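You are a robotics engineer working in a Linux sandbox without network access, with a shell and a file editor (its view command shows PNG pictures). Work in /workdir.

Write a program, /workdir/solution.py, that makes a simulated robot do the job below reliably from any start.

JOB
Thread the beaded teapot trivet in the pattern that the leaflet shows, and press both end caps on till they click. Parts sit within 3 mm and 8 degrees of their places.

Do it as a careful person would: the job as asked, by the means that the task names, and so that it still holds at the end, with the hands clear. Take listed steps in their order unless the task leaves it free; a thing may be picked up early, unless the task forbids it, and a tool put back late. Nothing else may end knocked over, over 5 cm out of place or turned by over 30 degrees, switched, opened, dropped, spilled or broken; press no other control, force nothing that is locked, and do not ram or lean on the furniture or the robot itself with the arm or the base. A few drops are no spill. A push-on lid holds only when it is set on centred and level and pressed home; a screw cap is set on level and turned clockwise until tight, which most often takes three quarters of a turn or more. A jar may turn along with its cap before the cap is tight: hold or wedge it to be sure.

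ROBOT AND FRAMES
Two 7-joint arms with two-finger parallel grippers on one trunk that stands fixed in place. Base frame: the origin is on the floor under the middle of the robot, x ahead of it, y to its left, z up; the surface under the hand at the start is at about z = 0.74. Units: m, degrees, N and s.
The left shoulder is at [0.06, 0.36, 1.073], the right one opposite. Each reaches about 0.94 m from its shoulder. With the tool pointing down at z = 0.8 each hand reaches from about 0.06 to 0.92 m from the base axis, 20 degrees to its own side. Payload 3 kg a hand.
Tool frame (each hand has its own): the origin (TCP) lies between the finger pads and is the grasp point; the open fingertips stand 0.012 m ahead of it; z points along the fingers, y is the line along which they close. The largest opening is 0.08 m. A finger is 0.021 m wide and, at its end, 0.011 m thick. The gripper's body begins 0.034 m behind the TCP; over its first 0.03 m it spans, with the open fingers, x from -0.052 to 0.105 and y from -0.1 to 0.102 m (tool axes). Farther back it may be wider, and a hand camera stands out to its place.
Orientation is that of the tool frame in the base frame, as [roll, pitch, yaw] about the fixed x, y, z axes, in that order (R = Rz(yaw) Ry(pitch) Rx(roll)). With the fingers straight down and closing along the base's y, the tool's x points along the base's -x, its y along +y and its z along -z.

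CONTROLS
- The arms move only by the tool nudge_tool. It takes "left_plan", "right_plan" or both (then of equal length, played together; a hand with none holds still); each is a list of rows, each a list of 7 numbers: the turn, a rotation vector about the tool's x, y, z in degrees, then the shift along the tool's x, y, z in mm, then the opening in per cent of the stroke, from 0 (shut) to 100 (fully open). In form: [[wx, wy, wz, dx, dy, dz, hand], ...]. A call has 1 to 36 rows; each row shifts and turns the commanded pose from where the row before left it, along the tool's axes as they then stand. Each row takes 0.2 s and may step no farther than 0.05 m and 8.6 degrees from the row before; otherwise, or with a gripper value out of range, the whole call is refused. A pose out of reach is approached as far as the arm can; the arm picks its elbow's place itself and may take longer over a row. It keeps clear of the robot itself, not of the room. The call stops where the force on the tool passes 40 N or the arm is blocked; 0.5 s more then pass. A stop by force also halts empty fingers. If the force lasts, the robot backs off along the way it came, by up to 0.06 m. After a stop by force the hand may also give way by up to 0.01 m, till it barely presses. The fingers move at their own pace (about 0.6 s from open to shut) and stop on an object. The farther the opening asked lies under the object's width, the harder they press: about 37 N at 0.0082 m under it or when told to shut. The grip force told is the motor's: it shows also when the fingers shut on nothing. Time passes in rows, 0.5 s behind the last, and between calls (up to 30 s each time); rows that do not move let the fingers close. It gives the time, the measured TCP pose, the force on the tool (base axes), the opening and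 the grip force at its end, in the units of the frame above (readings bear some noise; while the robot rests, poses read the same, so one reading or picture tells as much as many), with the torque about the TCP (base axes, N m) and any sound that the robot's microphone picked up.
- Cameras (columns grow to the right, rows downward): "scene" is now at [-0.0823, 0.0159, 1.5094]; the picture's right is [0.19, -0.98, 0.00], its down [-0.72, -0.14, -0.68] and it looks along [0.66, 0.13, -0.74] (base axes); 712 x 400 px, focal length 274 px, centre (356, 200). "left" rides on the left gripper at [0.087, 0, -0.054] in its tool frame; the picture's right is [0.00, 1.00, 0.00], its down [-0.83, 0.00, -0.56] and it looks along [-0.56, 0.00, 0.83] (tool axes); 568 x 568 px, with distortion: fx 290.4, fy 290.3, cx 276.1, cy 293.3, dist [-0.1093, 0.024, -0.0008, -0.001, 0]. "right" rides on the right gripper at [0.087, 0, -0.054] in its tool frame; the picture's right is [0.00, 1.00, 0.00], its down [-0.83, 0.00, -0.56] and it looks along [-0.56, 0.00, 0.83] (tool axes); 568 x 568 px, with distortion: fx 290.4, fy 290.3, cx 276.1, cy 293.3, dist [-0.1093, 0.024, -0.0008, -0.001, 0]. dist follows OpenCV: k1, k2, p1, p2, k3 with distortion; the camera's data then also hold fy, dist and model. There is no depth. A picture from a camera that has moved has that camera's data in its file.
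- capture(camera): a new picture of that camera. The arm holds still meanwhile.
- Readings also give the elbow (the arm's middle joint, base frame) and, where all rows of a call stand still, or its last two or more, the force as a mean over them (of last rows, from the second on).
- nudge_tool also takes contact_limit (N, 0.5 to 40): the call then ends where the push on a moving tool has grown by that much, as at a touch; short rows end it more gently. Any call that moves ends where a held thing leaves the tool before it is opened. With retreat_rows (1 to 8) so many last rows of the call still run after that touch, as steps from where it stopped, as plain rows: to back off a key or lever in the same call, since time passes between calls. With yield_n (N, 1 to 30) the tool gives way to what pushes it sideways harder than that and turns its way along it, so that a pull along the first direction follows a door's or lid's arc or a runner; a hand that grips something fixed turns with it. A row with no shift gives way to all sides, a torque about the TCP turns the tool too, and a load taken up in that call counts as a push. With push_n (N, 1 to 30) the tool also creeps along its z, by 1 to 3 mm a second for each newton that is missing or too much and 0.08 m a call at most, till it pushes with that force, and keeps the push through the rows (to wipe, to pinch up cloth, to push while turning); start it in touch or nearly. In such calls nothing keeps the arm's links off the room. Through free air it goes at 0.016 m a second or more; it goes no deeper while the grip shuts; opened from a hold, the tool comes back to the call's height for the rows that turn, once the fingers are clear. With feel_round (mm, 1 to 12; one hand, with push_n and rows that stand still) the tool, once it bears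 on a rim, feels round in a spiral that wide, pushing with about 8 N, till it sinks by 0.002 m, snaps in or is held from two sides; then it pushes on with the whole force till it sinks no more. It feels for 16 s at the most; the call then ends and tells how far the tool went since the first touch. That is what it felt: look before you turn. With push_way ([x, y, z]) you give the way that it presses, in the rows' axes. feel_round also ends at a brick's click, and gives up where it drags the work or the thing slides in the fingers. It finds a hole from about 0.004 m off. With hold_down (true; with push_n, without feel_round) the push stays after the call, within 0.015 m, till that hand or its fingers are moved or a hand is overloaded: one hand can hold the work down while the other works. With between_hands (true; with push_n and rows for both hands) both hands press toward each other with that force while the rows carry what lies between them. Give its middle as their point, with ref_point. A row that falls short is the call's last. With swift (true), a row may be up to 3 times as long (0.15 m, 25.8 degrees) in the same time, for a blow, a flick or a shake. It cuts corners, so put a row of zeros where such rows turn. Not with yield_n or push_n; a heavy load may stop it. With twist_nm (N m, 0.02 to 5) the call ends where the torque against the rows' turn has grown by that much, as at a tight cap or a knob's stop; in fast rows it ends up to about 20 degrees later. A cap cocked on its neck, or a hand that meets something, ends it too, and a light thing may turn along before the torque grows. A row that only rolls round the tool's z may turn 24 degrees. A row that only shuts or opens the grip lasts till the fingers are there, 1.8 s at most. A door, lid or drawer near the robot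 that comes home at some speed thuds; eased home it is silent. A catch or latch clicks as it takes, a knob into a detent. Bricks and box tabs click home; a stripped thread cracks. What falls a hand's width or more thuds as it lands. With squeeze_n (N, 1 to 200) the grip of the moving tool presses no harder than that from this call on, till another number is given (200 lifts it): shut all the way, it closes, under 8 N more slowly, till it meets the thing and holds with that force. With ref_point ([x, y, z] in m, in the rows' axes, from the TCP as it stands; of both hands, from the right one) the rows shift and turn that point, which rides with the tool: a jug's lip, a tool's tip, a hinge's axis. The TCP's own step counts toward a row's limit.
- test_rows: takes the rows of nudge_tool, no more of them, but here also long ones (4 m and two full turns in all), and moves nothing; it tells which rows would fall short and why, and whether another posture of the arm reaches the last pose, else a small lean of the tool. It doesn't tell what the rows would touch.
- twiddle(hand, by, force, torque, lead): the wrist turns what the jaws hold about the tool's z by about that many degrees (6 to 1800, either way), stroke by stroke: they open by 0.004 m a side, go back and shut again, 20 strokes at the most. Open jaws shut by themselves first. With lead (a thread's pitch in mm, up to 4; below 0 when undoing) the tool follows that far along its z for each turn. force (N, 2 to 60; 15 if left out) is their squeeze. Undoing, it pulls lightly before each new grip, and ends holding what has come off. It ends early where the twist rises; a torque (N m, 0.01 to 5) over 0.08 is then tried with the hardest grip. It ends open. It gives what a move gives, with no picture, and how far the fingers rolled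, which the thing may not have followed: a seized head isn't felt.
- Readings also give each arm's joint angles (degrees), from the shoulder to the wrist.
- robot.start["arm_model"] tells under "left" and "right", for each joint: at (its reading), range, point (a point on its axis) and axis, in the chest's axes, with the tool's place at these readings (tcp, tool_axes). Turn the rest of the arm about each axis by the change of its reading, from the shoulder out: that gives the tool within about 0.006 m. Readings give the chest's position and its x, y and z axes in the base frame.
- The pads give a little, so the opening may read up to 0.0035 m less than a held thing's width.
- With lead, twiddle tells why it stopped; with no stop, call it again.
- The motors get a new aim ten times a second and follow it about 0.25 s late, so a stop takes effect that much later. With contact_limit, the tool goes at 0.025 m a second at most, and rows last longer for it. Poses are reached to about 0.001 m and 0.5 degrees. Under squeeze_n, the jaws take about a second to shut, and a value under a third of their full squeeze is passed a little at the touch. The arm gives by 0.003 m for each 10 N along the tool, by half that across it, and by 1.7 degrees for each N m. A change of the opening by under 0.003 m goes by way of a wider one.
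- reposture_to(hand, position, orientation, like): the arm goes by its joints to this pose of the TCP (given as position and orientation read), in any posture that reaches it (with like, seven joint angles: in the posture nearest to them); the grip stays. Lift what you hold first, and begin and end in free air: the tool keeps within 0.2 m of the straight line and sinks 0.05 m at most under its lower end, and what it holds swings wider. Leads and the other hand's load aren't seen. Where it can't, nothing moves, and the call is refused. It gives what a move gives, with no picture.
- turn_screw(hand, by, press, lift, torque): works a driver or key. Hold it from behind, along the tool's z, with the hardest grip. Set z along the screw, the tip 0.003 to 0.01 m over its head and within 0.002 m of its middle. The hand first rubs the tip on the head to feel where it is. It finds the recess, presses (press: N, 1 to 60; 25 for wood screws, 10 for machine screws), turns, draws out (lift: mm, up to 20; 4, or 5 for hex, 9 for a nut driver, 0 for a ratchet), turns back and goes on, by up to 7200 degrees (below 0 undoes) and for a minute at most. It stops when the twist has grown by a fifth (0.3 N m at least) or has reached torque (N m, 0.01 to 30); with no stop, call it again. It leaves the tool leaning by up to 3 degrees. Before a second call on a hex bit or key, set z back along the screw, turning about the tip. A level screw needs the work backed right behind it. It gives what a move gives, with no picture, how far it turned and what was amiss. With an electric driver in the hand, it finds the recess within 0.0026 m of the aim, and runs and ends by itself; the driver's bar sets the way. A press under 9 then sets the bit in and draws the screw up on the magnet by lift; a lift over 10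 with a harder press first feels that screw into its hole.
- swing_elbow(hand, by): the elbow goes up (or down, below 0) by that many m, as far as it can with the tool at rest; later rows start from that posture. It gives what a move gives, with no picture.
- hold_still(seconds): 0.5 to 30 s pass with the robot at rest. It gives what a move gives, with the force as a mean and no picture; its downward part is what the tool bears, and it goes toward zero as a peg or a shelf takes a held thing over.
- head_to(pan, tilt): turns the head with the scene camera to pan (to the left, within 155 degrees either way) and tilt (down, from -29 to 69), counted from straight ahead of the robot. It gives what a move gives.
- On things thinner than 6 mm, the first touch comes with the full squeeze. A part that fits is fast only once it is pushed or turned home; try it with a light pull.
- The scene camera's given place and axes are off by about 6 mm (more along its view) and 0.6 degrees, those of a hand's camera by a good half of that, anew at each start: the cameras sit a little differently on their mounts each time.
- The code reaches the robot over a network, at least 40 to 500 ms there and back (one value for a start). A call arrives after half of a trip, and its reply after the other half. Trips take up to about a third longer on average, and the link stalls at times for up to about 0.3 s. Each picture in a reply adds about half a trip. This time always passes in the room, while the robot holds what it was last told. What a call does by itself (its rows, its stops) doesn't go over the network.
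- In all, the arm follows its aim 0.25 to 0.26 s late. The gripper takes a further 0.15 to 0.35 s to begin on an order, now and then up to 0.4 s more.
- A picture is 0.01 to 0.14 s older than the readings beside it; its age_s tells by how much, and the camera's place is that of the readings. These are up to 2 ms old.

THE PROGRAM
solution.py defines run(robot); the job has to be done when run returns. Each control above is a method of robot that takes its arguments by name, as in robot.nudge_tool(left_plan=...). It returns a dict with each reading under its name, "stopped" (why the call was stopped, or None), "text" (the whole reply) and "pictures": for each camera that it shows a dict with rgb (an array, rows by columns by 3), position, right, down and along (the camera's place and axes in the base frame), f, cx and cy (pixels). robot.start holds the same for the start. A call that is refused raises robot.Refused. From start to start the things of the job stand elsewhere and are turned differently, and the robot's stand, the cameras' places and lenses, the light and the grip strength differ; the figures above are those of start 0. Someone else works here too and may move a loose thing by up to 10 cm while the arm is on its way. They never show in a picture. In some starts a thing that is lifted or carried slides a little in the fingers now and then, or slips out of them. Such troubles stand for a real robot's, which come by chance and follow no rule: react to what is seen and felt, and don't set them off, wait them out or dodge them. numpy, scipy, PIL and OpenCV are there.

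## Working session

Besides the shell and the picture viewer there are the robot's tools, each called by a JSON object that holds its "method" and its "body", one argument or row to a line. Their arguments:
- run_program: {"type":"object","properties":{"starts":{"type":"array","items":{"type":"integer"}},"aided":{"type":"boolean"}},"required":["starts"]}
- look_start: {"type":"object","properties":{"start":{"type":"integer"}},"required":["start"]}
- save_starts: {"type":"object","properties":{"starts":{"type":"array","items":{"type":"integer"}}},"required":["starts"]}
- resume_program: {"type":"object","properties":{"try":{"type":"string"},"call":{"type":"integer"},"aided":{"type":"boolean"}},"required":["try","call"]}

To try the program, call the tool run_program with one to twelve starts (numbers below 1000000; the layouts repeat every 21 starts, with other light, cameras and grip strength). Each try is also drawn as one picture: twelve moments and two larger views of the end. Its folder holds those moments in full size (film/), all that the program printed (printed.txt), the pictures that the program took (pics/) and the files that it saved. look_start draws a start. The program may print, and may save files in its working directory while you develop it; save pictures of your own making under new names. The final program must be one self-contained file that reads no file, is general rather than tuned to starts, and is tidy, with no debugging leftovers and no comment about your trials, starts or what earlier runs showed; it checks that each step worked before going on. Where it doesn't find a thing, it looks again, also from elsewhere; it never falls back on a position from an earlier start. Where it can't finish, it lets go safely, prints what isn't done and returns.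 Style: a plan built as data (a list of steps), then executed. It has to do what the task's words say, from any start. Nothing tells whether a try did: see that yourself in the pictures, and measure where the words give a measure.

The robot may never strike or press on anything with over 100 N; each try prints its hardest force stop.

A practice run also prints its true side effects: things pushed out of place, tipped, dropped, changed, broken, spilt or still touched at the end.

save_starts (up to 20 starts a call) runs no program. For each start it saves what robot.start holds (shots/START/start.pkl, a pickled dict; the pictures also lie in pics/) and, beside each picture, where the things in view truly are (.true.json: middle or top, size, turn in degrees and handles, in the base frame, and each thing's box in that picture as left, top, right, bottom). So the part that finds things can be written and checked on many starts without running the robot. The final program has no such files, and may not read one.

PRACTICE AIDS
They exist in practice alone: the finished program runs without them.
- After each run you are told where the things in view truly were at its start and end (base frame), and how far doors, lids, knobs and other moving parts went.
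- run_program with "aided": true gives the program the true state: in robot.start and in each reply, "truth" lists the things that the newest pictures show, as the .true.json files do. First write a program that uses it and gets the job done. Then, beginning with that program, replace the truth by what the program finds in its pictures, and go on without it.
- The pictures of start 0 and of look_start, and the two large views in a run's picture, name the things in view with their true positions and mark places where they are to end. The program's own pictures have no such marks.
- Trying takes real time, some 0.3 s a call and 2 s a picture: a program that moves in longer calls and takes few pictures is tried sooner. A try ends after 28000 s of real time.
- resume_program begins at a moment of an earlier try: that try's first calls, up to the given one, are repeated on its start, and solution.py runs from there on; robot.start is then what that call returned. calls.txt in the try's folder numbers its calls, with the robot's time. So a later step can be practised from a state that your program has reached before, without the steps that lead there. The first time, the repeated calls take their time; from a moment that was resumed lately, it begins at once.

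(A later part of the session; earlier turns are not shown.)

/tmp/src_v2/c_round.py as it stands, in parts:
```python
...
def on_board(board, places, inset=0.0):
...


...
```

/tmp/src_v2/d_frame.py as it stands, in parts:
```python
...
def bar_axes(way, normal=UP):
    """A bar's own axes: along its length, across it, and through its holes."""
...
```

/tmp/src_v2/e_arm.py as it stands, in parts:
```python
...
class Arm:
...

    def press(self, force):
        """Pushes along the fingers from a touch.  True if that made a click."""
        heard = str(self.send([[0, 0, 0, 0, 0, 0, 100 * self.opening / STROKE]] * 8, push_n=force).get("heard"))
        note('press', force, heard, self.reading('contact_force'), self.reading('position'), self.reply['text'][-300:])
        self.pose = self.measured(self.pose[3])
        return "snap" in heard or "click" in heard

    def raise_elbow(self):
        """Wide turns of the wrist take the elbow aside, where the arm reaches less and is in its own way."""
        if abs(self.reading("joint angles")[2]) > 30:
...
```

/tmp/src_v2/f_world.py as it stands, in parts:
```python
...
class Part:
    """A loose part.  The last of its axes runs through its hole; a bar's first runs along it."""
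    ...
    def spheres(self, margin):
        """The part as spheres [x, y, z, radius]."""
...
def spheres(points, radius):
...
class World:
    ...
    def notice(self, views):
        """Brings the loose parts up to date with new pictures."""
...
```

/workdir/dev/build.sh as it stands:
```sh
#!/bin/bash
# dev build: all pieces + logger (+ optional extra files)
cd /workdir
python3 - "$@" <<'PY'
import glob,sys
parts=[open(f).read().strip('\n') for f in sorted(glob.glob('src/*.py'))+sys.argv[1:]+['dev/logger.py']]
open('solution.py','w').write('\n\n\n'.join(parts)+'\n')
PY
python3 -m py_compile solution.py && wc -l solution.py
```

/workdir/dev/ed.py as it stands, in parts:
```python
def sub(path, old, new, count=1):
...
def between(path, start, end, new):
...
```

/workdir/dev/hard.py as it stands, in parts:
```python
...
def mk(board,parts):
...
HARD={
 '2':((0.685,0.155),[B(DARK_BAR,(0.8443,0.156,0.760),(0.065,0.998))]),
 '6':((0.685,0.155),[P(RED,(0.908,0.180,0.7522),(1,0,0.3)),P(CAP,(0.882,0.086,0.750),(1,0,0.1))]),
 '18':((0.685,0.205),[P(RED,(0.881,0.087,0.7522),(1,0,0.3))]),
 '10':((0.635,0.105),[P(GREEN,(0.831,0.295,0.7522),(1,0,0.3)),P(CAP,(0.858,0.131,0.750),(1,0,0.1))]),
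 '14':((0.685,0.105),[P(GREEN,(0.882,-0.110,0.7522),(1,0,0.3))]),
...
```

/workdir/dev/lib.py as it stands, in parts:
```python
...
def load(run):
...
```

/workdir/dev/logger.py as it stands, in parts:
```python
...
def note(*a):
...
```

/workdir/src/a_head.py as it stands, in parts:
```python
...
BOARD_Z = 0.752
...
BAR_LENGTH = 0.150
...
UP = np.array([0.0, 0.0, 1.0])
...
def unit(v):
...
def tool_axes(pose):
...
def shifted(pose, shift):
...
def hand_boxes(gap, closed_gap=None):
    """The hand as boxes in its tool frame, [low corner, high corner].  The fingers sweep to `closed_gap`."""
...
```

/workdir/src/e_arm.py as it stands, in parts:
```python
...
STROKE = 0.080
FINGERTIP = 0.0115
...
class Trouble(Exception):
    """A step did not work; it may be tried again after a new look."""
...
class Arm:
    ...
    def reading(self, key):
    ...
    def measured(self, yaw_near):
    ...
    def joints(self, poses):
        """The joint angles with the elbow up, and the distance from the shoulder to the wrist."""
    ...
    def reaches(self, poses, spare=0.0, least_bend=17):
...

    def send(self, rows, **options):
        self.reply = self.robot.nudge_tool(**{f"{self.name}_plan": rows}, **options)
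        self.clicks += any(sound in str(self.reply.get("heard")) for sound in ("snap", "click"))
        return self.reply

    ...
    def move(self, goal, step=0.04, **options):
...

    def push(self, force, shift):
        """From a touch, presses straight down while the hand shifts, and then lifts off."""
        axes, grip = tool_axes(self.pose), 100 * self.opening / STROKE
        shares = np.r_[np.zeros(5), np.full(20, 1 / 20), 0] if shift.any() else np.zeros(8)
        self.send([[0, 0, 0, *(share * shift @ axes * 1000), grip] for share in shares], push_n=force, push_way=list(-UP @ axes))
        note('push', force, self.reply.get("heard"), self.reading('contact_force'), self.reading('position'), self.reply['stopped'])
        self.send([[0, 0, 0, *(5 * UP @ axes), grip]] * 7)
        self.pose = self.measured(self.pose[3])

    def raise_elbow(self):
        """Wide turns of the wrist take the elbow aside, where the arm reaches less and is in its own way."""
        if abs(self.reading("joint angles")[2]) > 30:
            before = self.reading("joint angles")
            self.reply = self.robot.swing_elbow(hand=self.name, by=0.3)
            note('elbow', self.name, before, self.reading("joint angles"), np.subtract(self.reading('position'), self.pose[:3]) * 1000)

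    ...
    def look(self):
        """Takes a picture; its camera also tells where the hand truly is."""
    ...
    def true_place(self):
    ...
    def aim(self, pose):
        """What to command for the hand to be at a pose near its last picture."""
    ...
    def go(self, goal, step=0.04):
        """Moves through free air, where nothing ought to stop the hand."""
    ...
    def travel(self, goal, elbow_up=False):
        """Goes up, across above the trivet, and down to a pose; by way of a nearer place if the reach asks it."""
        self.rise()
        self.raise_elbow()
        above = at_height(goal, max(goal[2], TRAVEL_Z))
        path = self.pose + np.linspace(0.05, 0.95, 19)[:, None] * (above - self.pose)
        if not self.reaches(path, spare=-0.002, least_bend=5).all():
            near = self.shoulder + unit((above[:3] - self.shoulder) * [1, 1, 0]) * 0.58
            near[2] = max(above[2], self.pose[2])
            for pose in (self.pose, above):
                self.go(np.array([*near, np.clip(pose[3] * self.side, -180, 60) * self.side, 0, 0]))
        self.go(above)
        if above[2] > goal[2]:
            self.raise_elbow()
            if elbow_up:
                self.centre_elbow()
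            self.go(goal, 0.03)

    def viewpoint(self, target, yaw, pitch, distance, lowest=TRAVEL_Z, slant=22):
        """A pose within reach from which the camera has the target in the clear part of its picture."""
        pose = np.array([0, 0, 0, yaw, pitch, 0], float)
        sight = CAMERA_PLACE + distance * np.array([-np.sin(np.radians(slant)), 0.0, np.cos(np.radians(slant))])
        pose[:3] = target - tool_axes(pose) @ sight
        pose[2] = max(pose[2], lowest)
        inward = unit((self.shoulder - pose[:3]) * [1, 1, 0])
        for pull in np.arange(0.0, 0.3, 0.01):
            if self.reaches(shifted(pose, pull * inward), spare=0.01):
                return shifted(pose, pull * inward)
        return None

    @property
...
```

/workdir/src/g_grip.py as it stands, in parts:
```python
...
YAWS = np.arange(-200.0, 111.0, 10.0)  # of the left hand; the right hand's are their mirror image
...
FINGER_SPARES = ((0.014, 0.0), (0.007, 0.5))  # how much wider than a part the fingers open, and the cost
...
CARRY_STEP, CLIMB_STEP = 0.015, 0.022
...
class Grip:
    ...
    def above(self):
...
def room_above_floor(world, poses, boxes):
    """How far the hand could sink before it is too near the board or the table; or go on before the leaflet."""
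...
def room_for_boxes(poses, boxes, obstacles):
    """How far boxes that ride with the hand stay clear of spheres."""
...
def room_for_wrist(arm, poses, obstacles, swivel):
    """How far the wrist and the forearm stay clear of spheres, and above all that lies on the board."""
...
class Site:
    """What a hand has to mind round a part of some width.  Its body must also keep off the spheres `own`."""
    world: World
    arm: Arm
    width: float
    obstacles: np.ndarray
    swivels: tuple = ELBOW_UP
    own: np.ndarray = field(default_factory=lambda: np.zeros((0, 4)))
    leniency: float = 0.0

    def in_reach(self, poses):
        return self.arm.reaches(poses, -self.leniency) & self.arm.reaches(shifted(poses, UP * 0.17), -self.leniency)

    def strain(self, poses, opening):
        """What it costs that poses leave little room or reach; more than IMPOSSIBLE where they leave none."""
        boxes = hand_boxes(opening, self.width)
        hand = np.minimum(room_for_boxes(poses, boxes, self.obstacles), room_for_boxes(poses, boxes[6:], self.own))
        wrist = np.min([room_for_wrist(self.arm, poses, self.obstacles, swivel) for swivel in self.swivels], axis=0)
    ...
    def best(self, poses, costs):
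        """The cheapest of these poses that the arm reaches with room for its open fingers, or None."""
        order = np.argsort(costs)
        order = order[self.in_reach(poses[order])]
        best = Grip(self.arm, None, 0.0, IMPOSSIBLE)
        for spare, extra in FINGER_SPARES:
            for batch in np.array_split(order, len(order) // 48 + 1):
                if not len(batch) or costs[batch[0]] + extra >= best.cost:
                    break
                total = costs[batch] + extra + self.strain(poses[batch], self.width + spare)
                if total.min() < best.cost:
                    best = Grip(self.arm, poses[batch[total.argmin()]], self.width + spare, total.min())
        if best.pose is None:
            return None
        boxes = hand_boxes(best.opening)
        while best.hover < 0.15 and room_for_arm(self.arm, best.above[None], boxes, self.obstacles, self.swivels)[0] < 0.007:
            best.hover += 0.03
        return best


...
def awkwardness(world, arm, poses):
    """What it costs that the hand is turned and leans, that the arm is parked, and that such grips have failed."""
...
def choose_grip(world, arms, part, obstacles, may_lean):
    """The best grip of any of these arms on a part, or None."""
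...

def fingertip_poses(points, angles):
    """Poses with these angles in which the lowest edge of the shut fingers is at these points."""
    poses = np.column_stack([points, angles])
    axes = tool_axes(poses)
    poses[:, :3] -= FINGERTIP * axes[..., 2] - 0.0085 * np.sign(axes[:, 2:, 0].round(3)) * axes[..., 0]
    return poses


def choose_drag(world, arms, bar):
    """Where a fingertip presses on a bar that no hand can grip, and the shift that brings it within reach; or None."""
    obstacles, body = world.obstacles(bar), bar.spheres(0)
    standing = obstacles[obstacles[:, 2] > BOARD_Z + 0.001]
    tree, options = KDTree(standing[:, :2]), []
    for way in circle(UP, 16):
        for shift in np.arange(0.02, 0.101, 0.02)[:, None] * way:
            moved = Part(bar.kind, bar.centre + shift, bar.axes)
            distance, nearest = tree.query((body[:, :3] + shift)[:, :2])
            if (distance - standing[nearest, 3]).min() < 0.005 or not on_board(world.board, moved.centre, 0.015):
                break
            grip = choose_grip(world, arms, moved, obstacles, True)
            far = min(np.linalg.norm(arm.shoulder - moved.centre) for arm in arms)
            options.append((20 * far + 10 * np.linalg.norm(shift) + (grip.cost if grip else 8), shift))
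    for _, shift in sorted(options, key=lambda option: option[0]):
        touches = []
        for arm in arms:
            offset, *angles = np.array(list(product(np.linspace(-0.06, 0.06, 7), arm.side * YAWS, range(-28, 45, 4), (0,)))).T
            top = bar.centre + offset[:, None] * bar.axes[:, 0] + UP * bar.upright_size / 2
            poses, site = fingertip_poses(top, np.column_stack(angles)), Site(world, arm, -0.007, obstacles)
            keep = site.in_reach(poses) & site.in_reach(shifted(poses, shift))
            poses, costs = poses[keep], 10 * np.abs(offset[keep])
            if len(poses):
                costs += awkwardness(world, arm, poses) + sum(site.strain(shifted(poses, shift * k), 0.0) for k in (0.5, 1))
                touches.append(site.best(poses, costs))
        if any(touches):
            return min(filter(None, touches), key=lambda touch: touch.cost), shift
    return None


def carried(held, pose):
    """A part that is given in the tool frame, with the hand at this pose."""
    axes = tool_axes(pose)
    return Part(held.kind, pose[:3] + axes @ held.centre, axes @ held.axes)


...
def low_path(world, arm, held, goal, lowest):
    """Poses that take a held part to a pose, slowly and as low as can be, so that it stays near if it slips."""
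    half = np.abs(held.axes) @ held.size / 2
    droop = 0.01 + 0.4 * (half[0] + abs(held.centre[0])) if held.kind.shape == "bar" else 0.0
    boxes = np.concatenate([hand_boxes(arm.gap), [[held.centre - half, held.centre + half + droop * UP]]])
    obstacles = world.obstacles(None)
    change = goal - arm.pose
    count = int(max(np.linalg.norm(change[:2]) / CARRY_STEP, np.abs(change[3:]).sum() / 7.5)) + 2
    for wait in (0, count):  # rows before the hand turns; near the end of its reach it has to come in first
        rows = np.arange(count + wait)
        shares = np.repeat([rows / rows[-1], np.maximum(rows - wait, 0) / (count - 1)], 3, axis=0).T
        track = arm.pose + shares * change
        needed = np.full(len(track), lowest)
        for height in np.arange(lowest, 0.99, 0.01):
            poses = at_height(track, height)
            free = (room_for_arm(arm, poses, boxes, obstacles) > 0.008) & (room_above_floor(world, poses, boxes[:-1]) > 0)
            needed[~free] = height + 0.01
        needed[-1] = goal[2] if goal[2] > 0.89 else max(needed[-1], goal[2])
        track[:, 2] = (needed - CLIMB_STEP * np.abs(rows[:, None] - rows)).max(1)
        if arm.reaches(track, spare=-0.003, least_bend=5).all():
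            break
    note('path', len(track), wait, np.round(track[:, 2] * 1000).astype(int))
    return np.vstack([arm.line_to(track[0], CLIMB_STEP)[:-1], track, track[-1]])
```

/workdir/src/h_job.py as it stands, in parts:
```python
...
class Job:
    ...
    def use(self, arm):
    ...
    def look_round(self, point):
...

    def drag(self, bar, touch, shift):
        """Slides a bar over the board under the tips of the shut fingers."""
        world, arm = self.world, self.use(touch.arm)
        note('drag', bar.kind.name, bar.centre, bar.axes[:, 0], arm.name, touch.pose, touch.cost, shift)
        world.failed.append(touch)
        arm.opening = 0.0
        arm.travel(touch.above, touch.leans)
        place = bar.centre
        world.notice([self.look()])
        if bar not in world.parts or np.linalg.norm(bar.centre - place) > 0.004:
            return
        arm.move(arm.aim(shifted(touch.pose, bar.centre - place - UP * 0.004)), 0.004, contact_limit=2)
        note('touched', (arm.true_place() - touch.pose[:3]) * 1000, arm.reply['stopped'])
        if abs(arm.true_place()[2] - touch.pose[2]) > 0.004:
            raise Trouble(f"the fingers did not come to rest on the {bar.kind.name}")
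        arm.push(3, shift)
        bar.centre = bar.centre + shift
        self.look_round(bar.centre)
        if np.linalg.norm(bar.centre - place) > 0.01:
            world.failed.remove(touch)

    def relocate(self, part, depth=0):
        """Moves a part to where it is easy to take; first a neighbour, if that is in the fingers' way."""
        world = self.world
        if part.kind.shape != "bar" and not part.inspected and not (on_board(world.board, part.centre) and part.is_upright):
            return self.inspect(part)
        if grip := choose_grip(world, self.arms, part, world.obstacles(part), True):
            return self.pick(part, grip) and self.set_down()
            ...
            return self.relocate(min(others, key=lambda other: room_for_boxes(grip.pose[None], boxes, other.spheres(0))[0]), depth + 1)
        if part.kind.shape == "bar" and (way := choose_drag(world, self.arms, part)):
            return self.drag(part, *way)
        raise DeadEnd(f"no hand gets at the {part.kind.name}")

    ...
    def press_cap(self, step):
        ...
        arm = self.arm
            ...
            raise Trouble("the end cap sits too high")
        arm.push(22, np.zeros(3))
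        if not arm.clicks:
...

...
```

```bash
cd /workdir; cp -r src /tmp/src_v3; cat dev/ed.py; cat dev/hard.py; cat > /tmp/e.py <<'EOF'
exec(open('dev/ed.py').read())
between('g_grip.py', 'def choose_drag(', 'def carried(', '''def pushed(bar, offset, shift):
    """How a bar comes to lie when it is pushed sideways at some distance from its middle."""
    way = bar.axes[:, 0]
    turned = unit(way + shift * offset / (offset ** 2 + BAR_LENGTH ** 2 / 12))
    return Part(bar.kind, bar.centre + offset * (way - turned) + shift, bar_axes(turned))


def choose_push(world, arms, bar):
    """Where the shut fingers go down beside a bar that no hand can grip, and the shift that brings it nearer; or None."""
    obstacles = world.obstacles(bar)
    standing = obstacles[obstacles[:, 2] > BOARD_Z + 0.001]
    tree, sideways, options = KDTree(standing[:, :2]), unit(np.cross(UP, bar.axes[:, 0])), []
    for offset, way in product(np.linspace(-0.06, 0.06, 7), (sideways, -sideways)):
        for length in np.arange(0.02, 0.081, 0.02):
            moved = pushed(bar, offset, length * way)
            distance, nearest = tree.query(moved.spheres(0)[:, :2])
            if (distance - standing[nearest, 3]).min() < 0.005 or not on_board(world.board, moved.centre, 0.01):
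                break
            grip = choose_grip(world, arms, moved, obstacles, True)
            far = min(np.linalg.norm(arm.shoulder - moved.centre) for arm in arms)
            options.append((20 * far + 10 * length + 10 * abs(offset) + (grip.cost if grip else 8), offset, way, length))
    for _, offset, way, length in sorted(options, key=lambda option: option[0]):
        pushes = []
        for arm in arms:
            choices = np.array(list(product((0.015, 0.019, 0.023, 0.028), (0.003, 0.006), arm.side * YAWS, range(-28, 45, 4), (0,))))
            tips = bar.centre + offset * bar.axes[:, 0] - choices[:, :1] * way
            tips[:, 2] = BOARD_Z + choices[:, 1]
            poses, site = fingertip_poses(tips, choices[:, 2:]), Site(world, arm, 0.0, obstacles, spares=((0.0, 0.0),))
            shift = (length + 0.004) * way
            keep = site.in_reach(poses) & site.in_reach(shifted(poses, shift))
            if keep.any():
                poses = poses[keep]
                costs = choices[keep, :2] @ (100, 100) + awkwardness(world, arm, poses)
                costs += sum(site.strain(shifted(poses, shift * share), 0.0) for share in (0.5, 1))
                site.obstacles = np.concatenate([obstacles, bar.spheres(0)])
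                pushes.append(site.best(poses, costs))
        if any(pushes):
            return min(filter(None, pushes), key=lambda push: push.cost), shift, pushed(bar, offset, length * way)
    return None


''')
sub('g_grip.py', "    leniency: float = 0.0\n", "    spares: tuple = FINGER_SPARES\n    leniency: float = 0.0\n")
sub('g_grip.py', "for spare, extra in FINGER_SPARES:", "for spare, extra in self.spares:")
between('g_grip.py', '    change = goal - arm.pose\n', '        needed = np.full', '''    for pull in (0.0, 0.03, 0.06, 0.10, 0.15):  # near the end of its reach the hand has to come in before it turns
        corners = np.array([arm.pose, *(shifted(pose, pull * arm.inward(pose)) for pose in (arm.pose, goal)), goal])
        changes = np.diff(corners, axis=0)
        counts = np.ceil(np.maximum(np.hypot(*changes[:, :2].T) / CARRY_STEP, np.abs(changes[:, 3:]).sum(1) / 7.5))
        track = np.vstack([np.linspace(start, start + change, int(count), endpoint=False)
                           for start, change, count in zip(corners, changes, counts)] + [goal])
        rows = np.arange(len(track))
''')
sub('g_grip.py', "note('path', len(track), wait,", "note('path', len(track), pull,")
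sub('e_arm.py', '''    def send(self''', '''    def inward(self, pose):
        """The level way from a pose toward the shoulder."""
        return unit((self.shoulder - pose[:3]) * [1, 1, 0])

    def send(self''')
sub('e_arm.py', "near = self.shoulder + unit((above[:3] - self.shoulder) * [1, 1, 0]) * 0.58", "near = self.shoulder - 0.58 * self.inward(above)")
sub('e_arm.py', '''        inward = unit((self.shoulder - pose[:3]) * [1, 1, 0])
        for pull in np.arange(0.0, 0.3, 0.01):
            if self.reaches(shifted(pose, pull * inward), spare=0.01):
                return shifted(pose, pull * inward)
        return None
''', '''        nearer = (shifted(pose, pull * self.inward(pose)) for pull in np.arange(0.0, 0.3, 0.01))
        return next((pose for pose in nearer if self.reaches(pose, spare=0.01)), None)
''')
between('e_arm.py', '    def push(self', '    def raise_elbow', '''    def press(self, force):
        """From a touch, presses along the fingers and then lifts off."""
        grip = 100 * self.opening / STROKE
        self.send([[0, 0, 0, 0, 0, 0, grip]] * 8, push_n=force)
        note('push', force, self.reply.get("heard"), self.reading('contact_force'), self.reading('position'), self.reply['stopped'])
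        self.send([[0, 0, 0, 0, 0, -5, grip]] * 7)
        self.pose = self.measured(self.pose[3])

''')
sub('h_job.py', "arm.push(22, np.zeros(3))", "arm.press(22)")
between('h_job.py', '    def drag(self', '    def relocate', '''    def push(self, bar, start, shift, moved):
        """Slides a bar over the board with the shut fingers."""
        world, arm = self.world, self.use(start.arm)
        note('push', bar.kind.name, bar.centre, bar.axes[:, 0], arm.name, start.pose, start.cost, shift)
        world.failed.append(start)
        arm.opening = 0.0
        arm.travel(start.above, start.leans)
        place = bar.centre
        world.notice([self.look()])
        if bar not in world.parts or np.linalg.norm(bar.centre - place) > 0.004:
            return
        pose = arm.aim(shifted(start.pose, bar.centre - place))
        if not arm.move(pose, 0.004, contact_limit=2) and arm.true_place()[2] > start.pose[2] + 0.003:
            raise Trouble(f"the fingers did not get down beside the {bar.kind.name}")
        arm.move(shifted(pose, shift), 0.004, contact_limit=6)
        note('pushed', arm.true_place() - start.pose[:3], arm.reply['stopped'])
        arm.go(shifted(arm.pose, UP * 0.03 - 0.003 * unit(shift)), 0.01)
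        bar.centre, bar.axes = moved.centre, moved.axes
        self.look_round(bar.centre)
        note('now', [(p.centre, p.axes[:, 0]) for p in world.parts if p.kind is bar.kind], moved.centre, moved.axes[:, 0])
        if np.linalg.norm(bar.centre - place) > 0.01:
            world.failed.remove(start)

''')
sub('h_job.py', '''(way := choose_drag(world, self.arms, part)):
            return self.drag(part, *way)''', '''(way := choose_push(world, self.arms, part)):
            return self.push(part, *way)''')
EOF
python3 /tmp/e.py; dev/build.sh dev/x/only_room.py; cat dev/x/only_room.py
```

```text
def sub(path, old, new, count=1):
    path='/workdir/src/'+path; s=open(path).read()
    assert s.count(old)>=1, (path, old)
    open(path,'w').write(s.replace(old,new,count))
def between(path, start, end, new):
    path='/workdir/src/'+path; s=open(path).read()
    a=s.index(start); b=s.index(end,a+1) if end else len(s)
    open(path,'w').write(s[:a]+new+s[b:])
exec(open('dev/lib.py').read())
d=pickle.load(open('runs/022_start12/log.pkl','rb'))
def mk(board,parts):
    arms=[Arm(FakeRobot(d['start']),n) for n in ('left','right')]
    w=World(np.array(board)); w.parts=parts; return w,arms
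def P(k,c,ax=None):
    p=Part(k,np.array(c)); p.credit=2
    if ax is not None: p.set_axis(unit(ax))
    return p
def B(k,c,way,n=UP): return Part(k,np.array(c),bar_axes(unit([*way,0]),n))
HARD={
 '2':((0.685,0.155),[B(DARK_BAR,(0.8443,0.156,0.760),(0.065,0.998))]),
 '6':((0.685,0.155),[P(RED,(0.908,0.180,0.7522),(1,0,0.3)),P(CAP,(0.882,0.086,0.750),(1,0,0.1))]),
 '18':((0.685,0.205),[P(RED,(0.881,0.087,0.7522),(1,0,0.3))]),
 '10':((0.635,0.105),[P(GREEN,(0.831,0.295,0.7522),(1,0,0.3)),P(CAP,(0.858,0.131,0.750),(1,0,0.1))]),
 '14':((0.685,0.105),[P(GREEN,(0.882,-0.110,0.7522),(1,0,0.3))]),
 '17':((0.735,0.105),[P(RED,(0.895,-0.065,0.763))]),
 '11':((0.685,0.055),[P(CREAM,(0.877,0.204,0.7522),(1,0,0.3))]),
 '12':((0.685,0.105),[P(BLACK,(0.878,0.226,0.7522),(0.85,-0.52,0.1))]),
 '16':((0.635,0.055),[P(GREEN,(0.829,0.1205,0.7522),(0.81,0.02,0.58))]),
 '8':((0.735,0.105),[B(DARK_BAR,(0.896,0.243,0.760),(0.22,0.97))]),
 '1':((0.735,0.155),[B(PALE_BAR,(0.908,0.168,0.757),(0.0,1))]),
}
if __name__=='__main__':
  for name in sys.argv[1:] or HARD:
    w,arms=mk(*HARD[name])
    for p in w.parts:
        t=time.time(); ob=w.obstacles(p); g=choose_grip(w,arms,p,ob,True)
        if g is None and p.kind.shape=='bar' and (r:=choose_drag(w,arms,p)): g=r[0]; print('drag',r[1])
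        if g is None: print(name,p.kind.name,'NONE',round(time.time()-t,1)); continue
        j,span=g.arm.joints(g.pose)
        print(name,p.kind.name,g.arm.name,g.pose.round(4),'o',round(g.opening,4),'cost',round(g.cost,2),'hand',room_for_boxes(g.pose[None],hand_boxes(g.opening,p.grip_width),ob).round(4),'wrist',room_for_wrist(g.arm,g.pose[None],ob,0).round(4),j.round(),round(span,4),round(time.time()-t,1))
2022 solution.py
_plan = make_plan
def make_plan(job):
    return _plan(job)[:3] + [('report', lambda: note_world(job.world), ())]
```

```bash
cd /workdir; sed -i 's/choose_drag(w,arms,p)): g=r\[0\]; print(.drag.,r\[1\])/choose_push(w,arms,p)): g=r[0]; print("push",r[1],r[2].centre,r[2].axes[:,0])/' dev/hard.py; cat dev/lib.py | head -50; python3 dev/hard.py 2 8 1 6
```

```text
import pickle,glob,os,sys,json,time
import numpy as np,cv2
np.set_printoptions(precision=4,suppress=True,linewidth=200)
def note(*a): pass
for _f in sorted(glob.glob('/workdir/src/*.py')):
    exec(compile(open(_f).read(),_f,'exec'))
def load(run):
    run=run if '/' in run else glob.glob('/workdir/runs/'+run+'*')[0] if not os.path.exists('/workdir/runs/'+run) else '/workdir/runs/'+run
    d=pickle.load(open(run+'/log.pkl','rb')); shots=[]; last=d['start']; truth={}
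    files=sorted(glob.glob(run+'/pics/*.png'),key=lambda f:int(os.path.basename(f).split("_")[0]))
    files=files[len(files)-sum(len(e['pics']) for e in d['log']):]
    for e in d['log']:
        if 'left_position' in e['out']: last=e['out']
        for c,p in e['pics'].items():
            p=dict(p); p['rgb']=cv2.imread(files[len(shots)])[...,::-1].copy()
            shots.append(dict(n=e['n'],cam=c,pic=p,gap=last.get(c+'_finger_gap'),truth=e['out'].get('truth') or [],read=last))
    return d,shots
def all_truth(shots):
    out=[]
    for s in shots:
        for t in s['truth']:
            c=t.get('centre')
            if c is not None and not any(o['name']==t['name'] and np.linalg.norm(np.subtract(o['centre'],c))<0.004 for o in out): out.append(t)
    return out
def tile(ims,cols,path='/tmp/a.png'):
    ims=list(ims)
    while len(ims)%cols: ims.append(np.zeros_like(ims[0]))
    cv2.imwrite(path,np.vstack([np.hstack(ims[i:i+cols]) for i in range(0,len(ims),cols)])[...,::-1])
def surveyed(run):
    M=pickle.load(open('/workdir/dev/mounts.pkl','rb'))
    d,sh=load(run); board=find_board([View(p) for p in d['start']['pictures'].values()],0.004)
    vs=[]
    for s in sh:
        v=View(s['pic'],M[run,s['cam']]); v.balance(board); v.arm=s['cam']; vs.append(v)
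    return d,sh,find_board(vs,0.002),vs
class FakeRobot:
    def __init__(s,start): s.start=start
def offline(run):
    W=pickle.load(open('/workdir/dev/worlds.pkl','rb'))[run]
    d=pickle.load(open('/workdir/'+run+'/log.pkl','rb'))
    arms=[Arm(FakeRobot(d['start']),n) for n in ('left','right')]
    w=World(W['board']); w.frame=W['frame']
    K={k.name:k for k in ROUND_KINDS+BAR_KINDS}
    w.parts=[Part(K[n],c,a) for n,c,a,t in W['parts']]
    return w,arms
def in_hand(part,pose):
    A=tool_axes(pose); return Part(part.kind,(part.centre-pose[:3])@A,A.T@part.axes)
import re
def mounts(run):
    M={}
push [-0.0639  0.0042  0.    ] [0.7844 0.1599 0.76  ] [0.065  0.9979 0.    ]
2 thick dark bar left [  0.8716   0.152    0.7714 -30.     -16.       0.    ] o 0.0 cost 5.38 hand [0.0061] wrist [0.0348] [ 14.  75.   0.  46.   6.  44. -20.] 0.7094 4.5
push [-0.0234  0.0053  0.    ] [0.8799 0.247  0.76  ] [0.049  0.9988 0.    ]
8 thick dark bar left [  0.9209   0.2576   0.7721 -20.     -28.       0.    ] o 0.0 cost 8.35 hand [0.0052] wrist [0.0096] [  6.  79.   0.  43.  12.  31. -23.] 0.7122 15.4
1 thin pale bar NONE 15.5
6 red bead left [  0.9023   0.1824   0.763  -24.5817 -24.8518   1.0615] o 0.0384 cost 8.88 hand [0.0003] wrist [0.0142] [ 12.  80.   0.  42.   8.  34. -18.] 0.7129 3.1
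6 end cap NONE 3.6
```

```bash
cd /workdir; sed -i "s/B(PALE_BAR,(0.908,0.168,0.757),(0.0,1))/B(PALE_BAR,(0.9087,0.168,0.757),(-0.119,0.993)),B(DARK_BAR,(0.8246,0.2132,0.76),(0.41,0.912))/" dev/hard.py; python3 dev/hard.py 1; python3 - <<'EOF'
import json,glob
for s in (1,3,6,8):
    f=glob.glob(f'/workdir/shots/{s}/pics/*scene*.true.json')[0]
    T=json.load(open(f))
    T=T if isinstance(T,list) else T.get('things',T)
    for t in T:
        c=t.get('centre') or t.get('middle') or t.get('top')
        if c and c[0]>0.86 and c[0]<1.0: print(s,{k:v for k,v in t.items() if k not in('box',)})
EOF
```

```text
1 thin pale bar NONE 8.4
1 thick dark bar left [   0.8246    0.2132    0.766  -114.2068    0.       -0.    ] o 0.034 cost 0.07 hand [0.0081] wrist [0.0264] [  11.   68.    0.   55.    0.   57. -103.] 0.6977 0.1
1 {'name': 'large cream bead', 'centre': [0.888, 0.354, 0.763], 'size': [0.025, 0.025, 0.022], 'yaw': -176.0, 'tilt': 0, 'foot_top_z': [0.752, 0.774]}
6 {'name': 'large red bead', 'centre': [0.909, 0.18, 0.752], 'size': [0.025, 0.025, 0.022], 'yaw': 41.0, 'tilt': 43, 'foot_top_z': [0.736, 0.769]}
```

```bash
cd /workdir; cat > /tmp/t.py <<'EOF'
__name__='x'
exec(open('dev/hard.py').read())
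w,arms=mk(*HARD['1']); bar=w.parts[0]; arm=arms[0]; ob=w.obstacles(bar)
way=-unit(np.cross(bar.axes[:,0],UP))
for off in (0.06,0.07):
  for so in (0.015,0.019,0.023):
    for yaw,pitch in [(-10,-28),(-10,-32),(-190,32),(-190,36),(-190,40),(-190,44),(-190,48)]:
        tip=bar.centre+off*bar.axes[:,0]-so*way; tip[2]=BOARD_Z+0.006
        p=fingertip_poses(tip[None],np.array([[yaw,pitch,0.]]))
        j,s=arm.joints(p); b=hand_boxes(0,0)
        print(off,so,yaw,pitch,p[0,:3],s.round(4),j[0].round(),arm.reaches(p),arm.reaches(shifted(p,UP*.17)),'bar',room_for_boxes(p,b,bar.spheres(0)).round(4),'ob',room_for_boxes(p,b,ob).round(4),'floor',room_above_floor(w,p,b).round(4),room_for_wrist(arm,p,ob,0).round(3))
EOF
python3 /tmp/t.py | sed -n '8,14p;29,35p'
```

```text
0.06 0.019 -10 -28 [0.9225 0.2295 0.7721] [0.7154] [ 9. 82.  0. 39.  1. 32. -2.] [False] [ True] bar [0.0022] ob [0.0021] floor [0.0046] [-0.006]
0.06 0.019 -10 -32 [0.9215 0.2296 0.7723] [0.7082] [ 9. 78.  0. 47.  2. 23. -3.] [ True] [ True] bar [0.0018] ob [-0.0027] floor [-0.0036] [-0.006]
0.06 0.019 -190 32 [0.9215 0.2296 0.7723] [0.7082] [   9.   78.    0.   47.    2.   23. -183.] [ True] [ True] bar [0.0018] ob [0.0055] floor [0.0163] [-0.006]
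0.06 0.019 -190 36 [0.9205 0.2298 0.7723] [0.7023] [   9.   77.    0.   52.    3.   15. -184.] [False] [ True] bar [0.0014] ob [0.0054] floor [0.0162] [-0.006]
0.06 0.019 -190 40 [0.9196 0.23   0.7723] [0.6978] [   9.   76.    0.   55.    5.    9. -185.] [False] [False] bar [0.001] ob [0.0054] floor [0.0157] [-0.006]
0.06 0.019 -190 44 [0.9186 0.2302 0.7722] [0.6982] [   6.   78.    0.   55.   37.    5. -162.] [False] [False] bar [0.0005] ob [0.0032] floor [0.0146] [-0.006]
0.06 0.019 -190 48 [0.9176 0.2303 0.772 ] [0.6934] [   8.   78.    0.   58.  154.    4. -178.] [False] [False] bar [0.0001] ob [-0.0019] floor [0.0116] [-0.006]
0.07 0.019 -10 -28 [0.9213 0.2394 0.7721] [0.7129] [ 8. 80.  0. 42.  2. 30. -4.] [ True] [ True] bar [0.0017] ob [0.0047] floor [0.0043] [-0.006]
0.07 0.019 -10 -32 [0.9203 0.2396 0.7723] [0.7057] [ 8. 77.  0. 49.  3. 22. -4.] [ True] [ True] bar [0.0014] ob [-0.0004] floor [-0.0036] [-0.006]
0.07 0.019 -190 32 [0.9203 0.2396 0.7723] [0.7057] [   8.   77.    0.   49.    3.   22. -184.] [ True] [ True] bar [0.0014] ob [0.0052] floor [0.0043] [-0.006]
0.07 0.019 -190 36 [0.9194 0.2397 0.7723] [0.6998] [   8.   76.    0.   54.    4.   14. -186.] [False] [ True] bar [0.0011] ob [0.0051] floor [0.0042] [-0.006]
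0.07 0.019 -190 40 [0.9184 0.2399 0.7723] [0.6954] [   8.   76.    0.   56.    8.    8. -187.] [False] [False] bar [0.0008] ob [0.0051] floor [0.0042] [-0.006]
0.07 0.019 -190 44 [0.9174 0.2401 0.7722] [0.6952] [   5.   77.    0.   57.   49.    4. -165.] [False] [False] bar [0.0005] ob [0.0032] floor [0.0041] [-0.006]
0.07 0.019 -190 48 [0.9164 0.2403 0.772 ] [0.6909] [   7.   77.    0.   59.  152.    5. -179.] [False] [False] bar [0.0002] ob [-0.0019] floor [0.0041] [-0.006]
```

```bash
cd /workdir; cat > /tmp/e.py <<'EOF'
exec(open('dev/ed.py').read())
between('g_grip.py', 'def fingertip_poses(', 'def pushed(', '''def fingertip_poses(points, angles, fingers):
    """Poses with these angles in which the lowest edge of one open finger (1 or -1) is at these points."""
    poses = np.column_stack([points, angles])
    axes = tool_axes(poses)
    tips = np.column_stack([-0.0085 * np.sign(axes[:, 2, 0].round(3)), fingers * (STROKE / 2 + 0.006), np.full(len(poses), FINGERTIP)])
    return shifted(poses, -np.einsum("nij,nj->ni", axes, tips))


''')
between('g_grip.py', '            choices = np.array(list(product((0.015, 0.019', '        if any(pushes):', '''            choices = np.array(list(product((0.016, 0.020, 0.025), (0.003, 0.006), arm.side * YAWS, range(-28, 45, 4), (0,), (1, -1))))
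            tips = bar.centre + offset * bar.axes[:, 0] - choices[:, :1] * way
            tips[:, 2] = BOARD_Z + choices[:, 1]
            poses, shift = fingertip_poses(tips, choices[:, 2:5], choices[:, 5]), (length + 0.004) * way
            site = Site(world, arm, STROKE, obstacles, spares=((0.0, 0.0),))
            keep = site.in_reach(poses) & site.in_reach(shifted(poses, shift))
            if keep.any():
                poses = poses[keep]
                costs = choices[keep, :2] @ (100, 100) + awkwardness(world, arm, poses)
                costs += sum(site.strain(shifted(poses, shift * share), STROKE) for share in (0.5, 1))
                site.obstacles = np.concatenate([obstacles, bar.spheres(0)])
                pushes.append(site.best(poses, costs))
''')
sub('g_grip.py','Where the shut fingers go down beside','Where a finger goes down beside')
sub('h_job.py','''        arm.opening = 0.0
        arm.travel(start.above''','''        arm.opening = start.opening
        arm.travel(start.above''')
sub('h_job.py','Slides a bar over the board with the shut fingers.','Slides a bar over the board with a fingertip.')
EOF
python3 /tmp/e.py; python3 dev/hard.py 2 8 1
```

```text
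push [-0.0639  0.0042  0.    ] [0.7844 0.1599 0.76  ] [0.065  0.9979 0.    ]
2 thick dark bar left [   0.834     0.1901    0.7701 -130.        4.        0.    ] o 0.08 cost 3.09 hand [0.0055] wrist [0.0371] [  13.   71.    0.   50.   -4.   58. -115.] 0.7048 6.7
push [-0.0819  0.0186  0.    ] [0.818  0.2607 0.76  ] [0.2212 0.9752 0.    ]
8 thick dark bar left [  0.8924   0.2009   0.7721 -40.     -28.       0.    ] o 0.08 cost 4.07 hand [0.0051] wrist [0.0199] [ 10.  73.   0.  53.  26.  32. -50.] 0.7013 5.4
push [-0.0238 -0.0029  0.    ] [0.9014 0.1685 0.757 ] [-0.3288  0.9444  0.    ]
1 thin pale bar left [  0.8925   0.1994   0.7721 -50.     -28.       0.    ] o 0.08 cost 5.4 hand [0.0048] wrist [0.0166] [  9.  76.   0.  47.  29.  40. -61.] 0.7086 6.1
1 thick dark bar left [   0.8246    0.2132    0.766  -114.2068    0.       -0.    ] o 0.034 cost 0.07 hand [0.0081] wrist [0.0264] [  11.   68.    0.   55.    0.   57. -103.] 0.6977 0.0
```

```bash
cd /workdir; dev/build.sh dev/x/only_room.py
```

```text
2022 solution.py
```

{"method": "run_program", "body": {
  "starts": [1,2,8,10,3,6],
  "aided": true
}}

```text
start 1: the program ran to its end; ended at 394 s after 150 calls; force stops 0; side effects: none; picture: runs/024_start1/film.png
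truly, at the start (base frame, m): large red bead middle [0.781, -0.02, 0.763], turned 13.0 degrees; large cream bead middle [0.557, -0.092, 0.763], turned -4.0 degrees; large cream bead middle [0.689, 0.006, 0.763], turned 106.0 degrees; large red bead middle [0.657, 0.475, 0.763], turned 93.0 degrees; large black bead middle [0.702, -0.053, 0.763], turned -63.0 degrees; large green bead middle [0.731, 0.357, 0.763], turned 81.0 degrees; large green bead middle [0.562, -0.202, 0.763], turned -157.0 degrees; large black bead middle [0.647, 0.08, 0.763], turned 21.0 degrees; large black bead middle [0.615, 0.189, 0.763], turned 117.0 degrees; large green bead middle [0.605, 0.514, 0.763], turned -118.0 degrees; large green bead middle [0.599, 0.307, 0.763], turned 116.0 degrees; large black bead middle [0.721, 0.508, 0.763], turned -28.0 degrees; large red bead middle [0.682, -0.204, 0.763], turned -149.0 degrees; large cream bead middle [0.888, 0.354, 0.763], turned -176.0 degrees; large cream bead middle [0.753, 0.424, 0.763], turned -12.0 degrees; large red bead middle [0.775, -0.107, 0.763], turned 124.0 degrees
truly, at the end (base frame, m): large red bead middle [0.645, -0.089, 0.763], turned 48.0 degrees; large cream bead middle [0.557, -0.092, 0.763], turned -4.0 degrees; large cream bead middle [0.689, 0.006, 0.763], turned 106.0 degrees; large black bead middle [0.702, -0.053, 0.763], turned -63.0 degrees; large green bead middle [0.731, 0.357, 0.763], turned 81.0 degrees; large green bead middle [0.562, -0.202, 0.763], turned -157.0 degrees; large black bead middle [0.631, 0.076, 0.763], turned 11.0 degrees; large black bead middle [0.615, 0.189, 0.763], turned 117.0 degrees; large green bead middle [0.599, 0.307, 0.763], turned 116.0 degrees; large red bead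 middle [0.682, -0.204, 0.763], turned -149.0 degrees; large cream bead middle [0.824, 0.376, 0.763], turned 178.0 degrees; large cream bead middle [0.753, 0.424, 0.763], turned -12.0 degrees; large red bead middle [0.775, -0.107, 0.763], turned 124.0 degrees; thin pale bar middle [0.646, 0.272, 0.757], turned -90.0 degrees; thick dark bar middle [0.825, 0.212, 0.76], turned -114.0 degrees; wooden end cap middle [0.78, 0.257, 0.761], turned 15.0 degrees
The trivet is threaded and both end caps are on.
calls 150 pics 33 real s 495 cpu 73

start 2: the program ran to its end; ended at 372 s after 138 calls; force stops 0; side effects: none; picture: runs/024_start2/film.png
truly, at the start (base frame, m): large red bead middle [0.577, -0.172, 0.763], turned -63.0 degrees; large cream bead middle [0.527, 0.092, 0.763], turned -89.0 degrees; large cream bead middle [0.756, 0.025, 0.763], turned 140.0 degrees; large red bead middle [0.728, 0.422, 0.763], turned 23.0 degrees; large black bead middle [0.689, -0.174, 0.763], turned -160.0 degrees; large green bead middle [0.789, 0.423, 0.763], turned -15.0 degrees; large green bead middle [0.721, -0.125, 0.763], turned -18.0 degrees; large black bead middle [0.558, -0.086, 0.763], turned 84.0 degrees; large black bead middle [0.662, 0.485, 0.763], turned 16.0 degrees; large green bead middle [0.668, 0.315, 0.763], turned 85.0 degrees; large green bead middle [0.702, 0.223, 0.763], turned 125.0 degrees; large black bead middle [0.65, 0.271, 0.763], turned -25.0 degrees; large red bead middle [0.795, -0.07, 0.763], turned 93.0 degrees; large cream bead middle [0.528, 0.336, 0.763], turned -96.0 degrees; large cream bead middle [0.735, 0.279, 0.763], turned 157.0 degrees; large red bead middle [0.61, -0.09, 0.763], turned -83.0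 degrees
truly, at the end (base frame, m): large red bead middle [0.577, -0.172, 0.763], turned -63.0 degrees; large cream bead middle [0.527, 0.092, 0.763], turned -89.0 degrees; large cream bead middle [0.756, 0.025, 0.763], turned 140.0 degrees; large red bead middle [0.728, 0.422, 0.763], turned 23.0 degrees; large black bead middle [0.689, -0.174, 0.763], turned -160.0 degrees; large green bead middle [0.789, 0.423, 0.763], turned -15.0 degrees; large green bead middle [0.721, -0.125, 0.763], turned -18.0 degrees; large black bead middle [0.558, -0.086, 0.763], turned 84.0 degrees; large black bead middle [0.662, 0.485, 0.763], turned 16.0 degrees; large green bead middle [0.668, 0.315, 0.763], turned 85.0 degrees; large green bead middle [0.76, 0.329, 0.763], turned 121.0 degrees; large black bead middle [0.595, 0.285, 0.763], turned 5.0 degrees; large red bead middle [0.795, -0.07, 0.763], turned 93.0 degrees; large cream bead middle [0.528, 0.336, 0.763], turned -96.0 degrees; large cream bead middle [0.735, 0.279, 0.763], turned 157.0 degrees; large red bead middle [0.61, -0.09, 0.763], turned -83.0 degrees
T 0 the fingers did not close on the thin pale bar
The trivet is threaded and both end caps are on.
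calls 138 pics 31 real s 473 cpu 73

start 8: the program ran to its end; ended at 365 s after 136 calls; force stops 0; side effects: none; picture: runs/024_start8/film.png
truly, at the start (base frame, m): large red bead middle [0.722, -0.068, 0.763], turned 3.0 degrees; large cream bead middle [0.652, -0.168, 0.763], turned 65.0 degrees; large cream bead middle [0.821, -0.154, 0.763], turned -126.0 degrees; large red bead middle [0.642, 0.145, 0.763], turned 165.0 degrees; large black bead middle [0.61, 0.028, 0.763], turned -98.0 degrees; large green bead middle [0.639, 0.218, 0.763], turned -67.0 degrees; large green bead middle [0.608, -0.048, 0.763], turned 134.0 degrees; large black bead middle [0.596, -0.117, 0.763], turned -116.0 degrees; large black bead middle [0.717, 0.422, 0.763], turned -35.0 degrees; large green bead middle [0.621, 0.444, 0.763], turned -98.0 degrees; large green bead middle [0.682, 0.304, 0.763], turned -91.0 degrees; large black bead middle [0.628, 0.308, 0.763], turned 0.0 degrees; large red bead middle [0.721, -0.228, 0.763], turned 36.0 degrees; large cream bead middle [0.742, 0.256, 0.763], turned 164.0 degrees; large cream bead middle [0.573, 0.29, 0.763], turned 47.0 degrees; large red bead middle [0.769, -0.167, 0.763], turned -81.0 degrees
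truly, at the end (base frame, m): large red bead middle [0.722, -0.068, 0.763], turned 3.0 degrees; large cream bead middle [0.652, -0.168, 0.763], turned 65.0 degrees; large cream bead middle [0.821, -0.154, 0.763], turned -126.0 degrees; large black bead middle [0.61, 0.028, 0.763], turned -98.0 degrees; large green bead middle [0.639, 0.218, 0.763], turned -67.0 degrees; large green bead middle [0.607, -0.048, 0.763], turned 134.0 degrees; large black bead middle [0.596, -0.117, 0.763], turned -116.0 degrees; large black bead middle [0.717, 0.422, 0.763], turned -35.0 degrees; large green bead middle [0.621, 0.444, 0.763], turned -98.0 degrees; large green bead middle [0.682, 0.304, 0.763], turned -91.0 degrees; large black bead middle [0.628, 0.308, 0.763], turned 0.0 degrees; large red bead middle [0.721, -0.228, 0.763], turned 36.0 degrees; large cream bead middle [0.742, 0.256, 0.763], turned 164.0 degrees; large cream bead middle [0.573, 0.29, 0.763], turned 47.0 degrees; large red bead middle [0.769, -0.167, 0.763], turned -81.0 degrees; thin pale bar middle [0.765, 0.386, 0.757], turned -150.0 degrees
The trivet is threaded and both end caps are on.
calls 136 pics 31 real s 428 cpu 59

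start 10: the program ran to its end; ended at 734 s after 219 calls; force stops 0; side effects: none; picture: runs/024_start10/film.png
truly, at the start (base frame, m): large red bead middle [0.673, 0.04, 0.763], turned -94.0 degrees; large cream bead middle [0.796, -0.004, 0.763], turned 4.0 degrees; large cream bead middle [0.561, 0.146, 0.763], turned 7.0 degrees; large red bead middle [0.779, 0.221, 0.763], turned -110.0 degrees; large black bead middle [0.483, -0.001, 0.763], turned 31.0 degrees; large green bead middle [0.831, 0.295, 0.752], turned 77.0 degrees; large green bead middle [0.685, -0.02, 0.763], turned 85.0 degrees; large black bead middle [0.57, -0.273, 0.763], turned 160.0 degrees; large black bead middle [0.734, 0.219, 0.763], turned 96.0 degrees; large green bead middle [0.532, 0.481, 0.763], turned 135.0 degrees; large green bead middle [0.465, 0.355, 0.763], turned 113.0 degrees; large black bead middle [0.473, 0.432, 0.763], turned -89.0 degrees; large red bead middle [0.543, -0.219, 0.763], turned 121.0 degrees; large cream bead middle [0.711, 0.284, 0.763], turned -20.0 degrees; large cream bead middle [0.765, 0.179, 0.763], turned -171.0 degrees; large red bead middle [0.461, -0.105, 0.763], turned 148.0 degrees
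truly, at the end (base frame, m): large red bead middle [0.673, 0.04, 0.763], turned -94.0 degrees; large cream bead middle [0.725, -0.11, 0.763], turned 4.0 degrees; large cream bead middle [0.545, 0.237, 0.763], turned 5.0 degrees; large red bead middle [0.779, 0.221, 0.763], turned -110.0 degrees; large black bead middle [0.483, -0.001, 0.763], turned 31.0 degrees; large green bead middle [0.685, -0.02, 0.763], turned 85.0 degrees; large black bead middle [0.57, -0.273, 0.763], turned 160.0 degrees; large black bead middle [0.734, 0.219, 0.763], turned 96.0 degrees; large green bead middle [0.532, 0.481, 0.763], turned 135.0 degrees; large green bead middle [0.465, 0.355, 0.763], turned 113.0 degrees; large black bead middle [0.473, 0.432, 0.763], turned -89.0 degrees; large red bead middle [0.543, -0.219, 0.763], turned 121.0 degrees; large cream bead middle [0.711, 0.284, 0.763], turned -20.0 degrees; large cream bead middle [0.765, 0.179, 0.763], turned -171.0 degrees; large red bead middle [0.461, -0.105, 0.763], turned 148.0 degrees; thin pale bar middle [0.49, 0.125, 0.757], turned 83.0 degrees
The trivet is threaded and both end caps are on.
calls 219 pics 47 real s 1134 cpu 283

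start 3: the program ran to its end; ended at 241 s after 100 calls; force stops 0; side effects: none; picture: runs/024_start3/film.png
truly, at the start (base frame, m): large red bead middle [0.656, -0.187, 0.763], turned 65.0 degrees; large cream bead middle [0.679, -0.323, 0.763], turned 42.0 degrees; large cream bead middle [0.749, -0.234, 0.763], turned 28.0 degrees; large red bead middle [0.787, 0.206, 0.763], turned -103.0 degrees; large black bead middle [0.839, -0.214, 0.763], turned 75.0 degrees; large green bead middle [0.665, 0.329, 0.763], turned 107.0 degrees; large green bead middle [0.65, -0.27, 0.763], turned 21.0 degrees; large black bead middle [0.531, -0.27, 0.763], turned -180.0 degrees; large black bead middle [0.562, 0.315, 0.763], turned -16.0 degrees; large green bead middle [0.715, 0.301, 0.763], turned -52.0 degrees; large green bead middle [0.659, 0.38, 0.763], turned -89.0 degrees; large black bead middle [0.786, 0.11, 0.763], turned 12.0 degrees; large red bead middle [0.764, -0.28, 0.763], turned -106.0 degrees; large cream bead middle [0.512, 0.278, 0.763], turned -116.0 degrees; large cream bead middle [0.697, 0.094, 0.763], turned -30.0 degrees; large red bead middle [0.536, -0.196, 0.763], turned 150.0 degrees
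truly, at the end (base frame, m): large red bead middle [0.656, -0.187, 0.763], turned 65.0 degrees; large cream bead middle [0.679, -0.323, 0.763], turned 42.0 degrees; large cream bead middle [0.749, -0.234, 0.763], turned 28.0 degrees; large red bead middle [0.787, 0.206, 0.763], turned -103.0 degrees; large black bead middle [0.839, -0.214, 0.763], turned 75.0 degrees; large green bead middle [0.665, 0.329, 0.763], turned 107.0 degrees; large green bead middle [0.65, -0.27, 0.763], turned 21.0 degrees; large black bead middle [0.531, -0.27, 0.763], turned -180.0 degrees; large black bead middle [0.562, 0.315, 0.763], turned -16.0 degrees; large green bead middle [0.715, 0.301, 0.763], turned -52.0 degrees; large green bead middle [0.659, 0.38, 0.763], turned -89.0 degrees; large black bead middle [0.786, 0.11, 0.763], turned 12.0 degrees; large red bead middle [0.764, -0.28, 0.763], turned -106.0 degrees; large cream bead middle [0.512, 0.278, 0.763], turned -116.0 degrees; large cream bead middle [0.73, 0.091, 0.763], turned -21.0 degrees; large red bead middle [0.536, -0.196, 0.763], turned 150.0 degrees
The trivet is threaded and both end caps are on.
calls 100 pics 41 real s 318 cpu 52

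start 6: the program ran to its end; ended at 367 s after 132 calls; force stops 0; side effects: none; picture: runs/024_start6/film.png
truly, at the start (base frame, m): large red bead middle [0.909, 0.18, 0.752], turned 41.0 degrees; large cream bead middle [0.588, -0.219, 0.763], turned 115.0 degrees; large cream bead middle [0.742, -0.13, 0.763], turned -2.0 degrees; large red bead middle [0.612, 0.443, 0.763], turned 20.0 degrees; large black bead middle [0.731, 0.179, 0.763], turned -7.0 degrees; large green bead middle [0.669, 0.482, 0.763], turned -38.0 degrees; large green bead middle [0.827, 0.004, 0.763], turned 160.0 degrees; large black bead middle [0.514, 0.1, 0.763], turned -52.0 degrees; large black bead middle [0.726, 0.432, 0.763], turned -3.0 degrees; large green bead middle [0.519, 0.324, 0.763], turned 86.0 degrees; large green bead middle [0.748, 0.283, 0.763], turned -39.0 degrees; large black bead middle [0.574, 0.347, 0.763], turned 47.0 degrees; large red bead middle [0.521, -0.024, 0.763], turned -27.0 degrees; large cream bead middle [0.523, 0.396, 0.763], turned -27.0 degrees; large cream bead middle [0.747, 0.353, 0.763], turned -52.0 degrees; large red bead middle [0.747, 0.029, 0.763], turned -91.0 degrees
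truly, at the end (base frame, m): large cream bead middle [0.588, -0.219, 0.763], turned 115.0 degrees; large cream bead middle [0.742, -0.13, 0.763], turned -2.0 degrees; large red bead middle [0.612, 0.443, 0.763], turned 20.0 degrees; large green bead middle [0.669, 0.482, 0.763], turned -38.0 degrees; large green bead middle [0.73, -0.016, 0.763], turned -172.0 degrees; large black bead middle [0.514, 0.1, 0.763], turned -51.0 degrees; large green bead middle [0.519, 0.324, 0.763], turned 86.0 degrees; large black bead middle [0.574, 0.347, 0.763], turned 47.0 degrees; large red bead middle [0.521, -0.024, 0.763], turned -27.0 degrees; large cream bead middle [0.523, 0.396, 0.763], turned -27.0 degrees; large red bead middle [0.747, 0.029, 0.763], turned -91.0 degrees; thin pale bar middle [0.596, 0.058, 0.757], turned -90.0 degrees; thick dark bar middle [0.822, 0.251, 0.76], turned 102.0 degrees; wooden end cap middle [0.884, 0.085, 0.75], turned -117.0 degrees; blue napkin middle [0.632, -0.467, 0.754]
The trivet is threaded and both end caps are on.
calls 132 pics 39 real s 451 cpu 59
```

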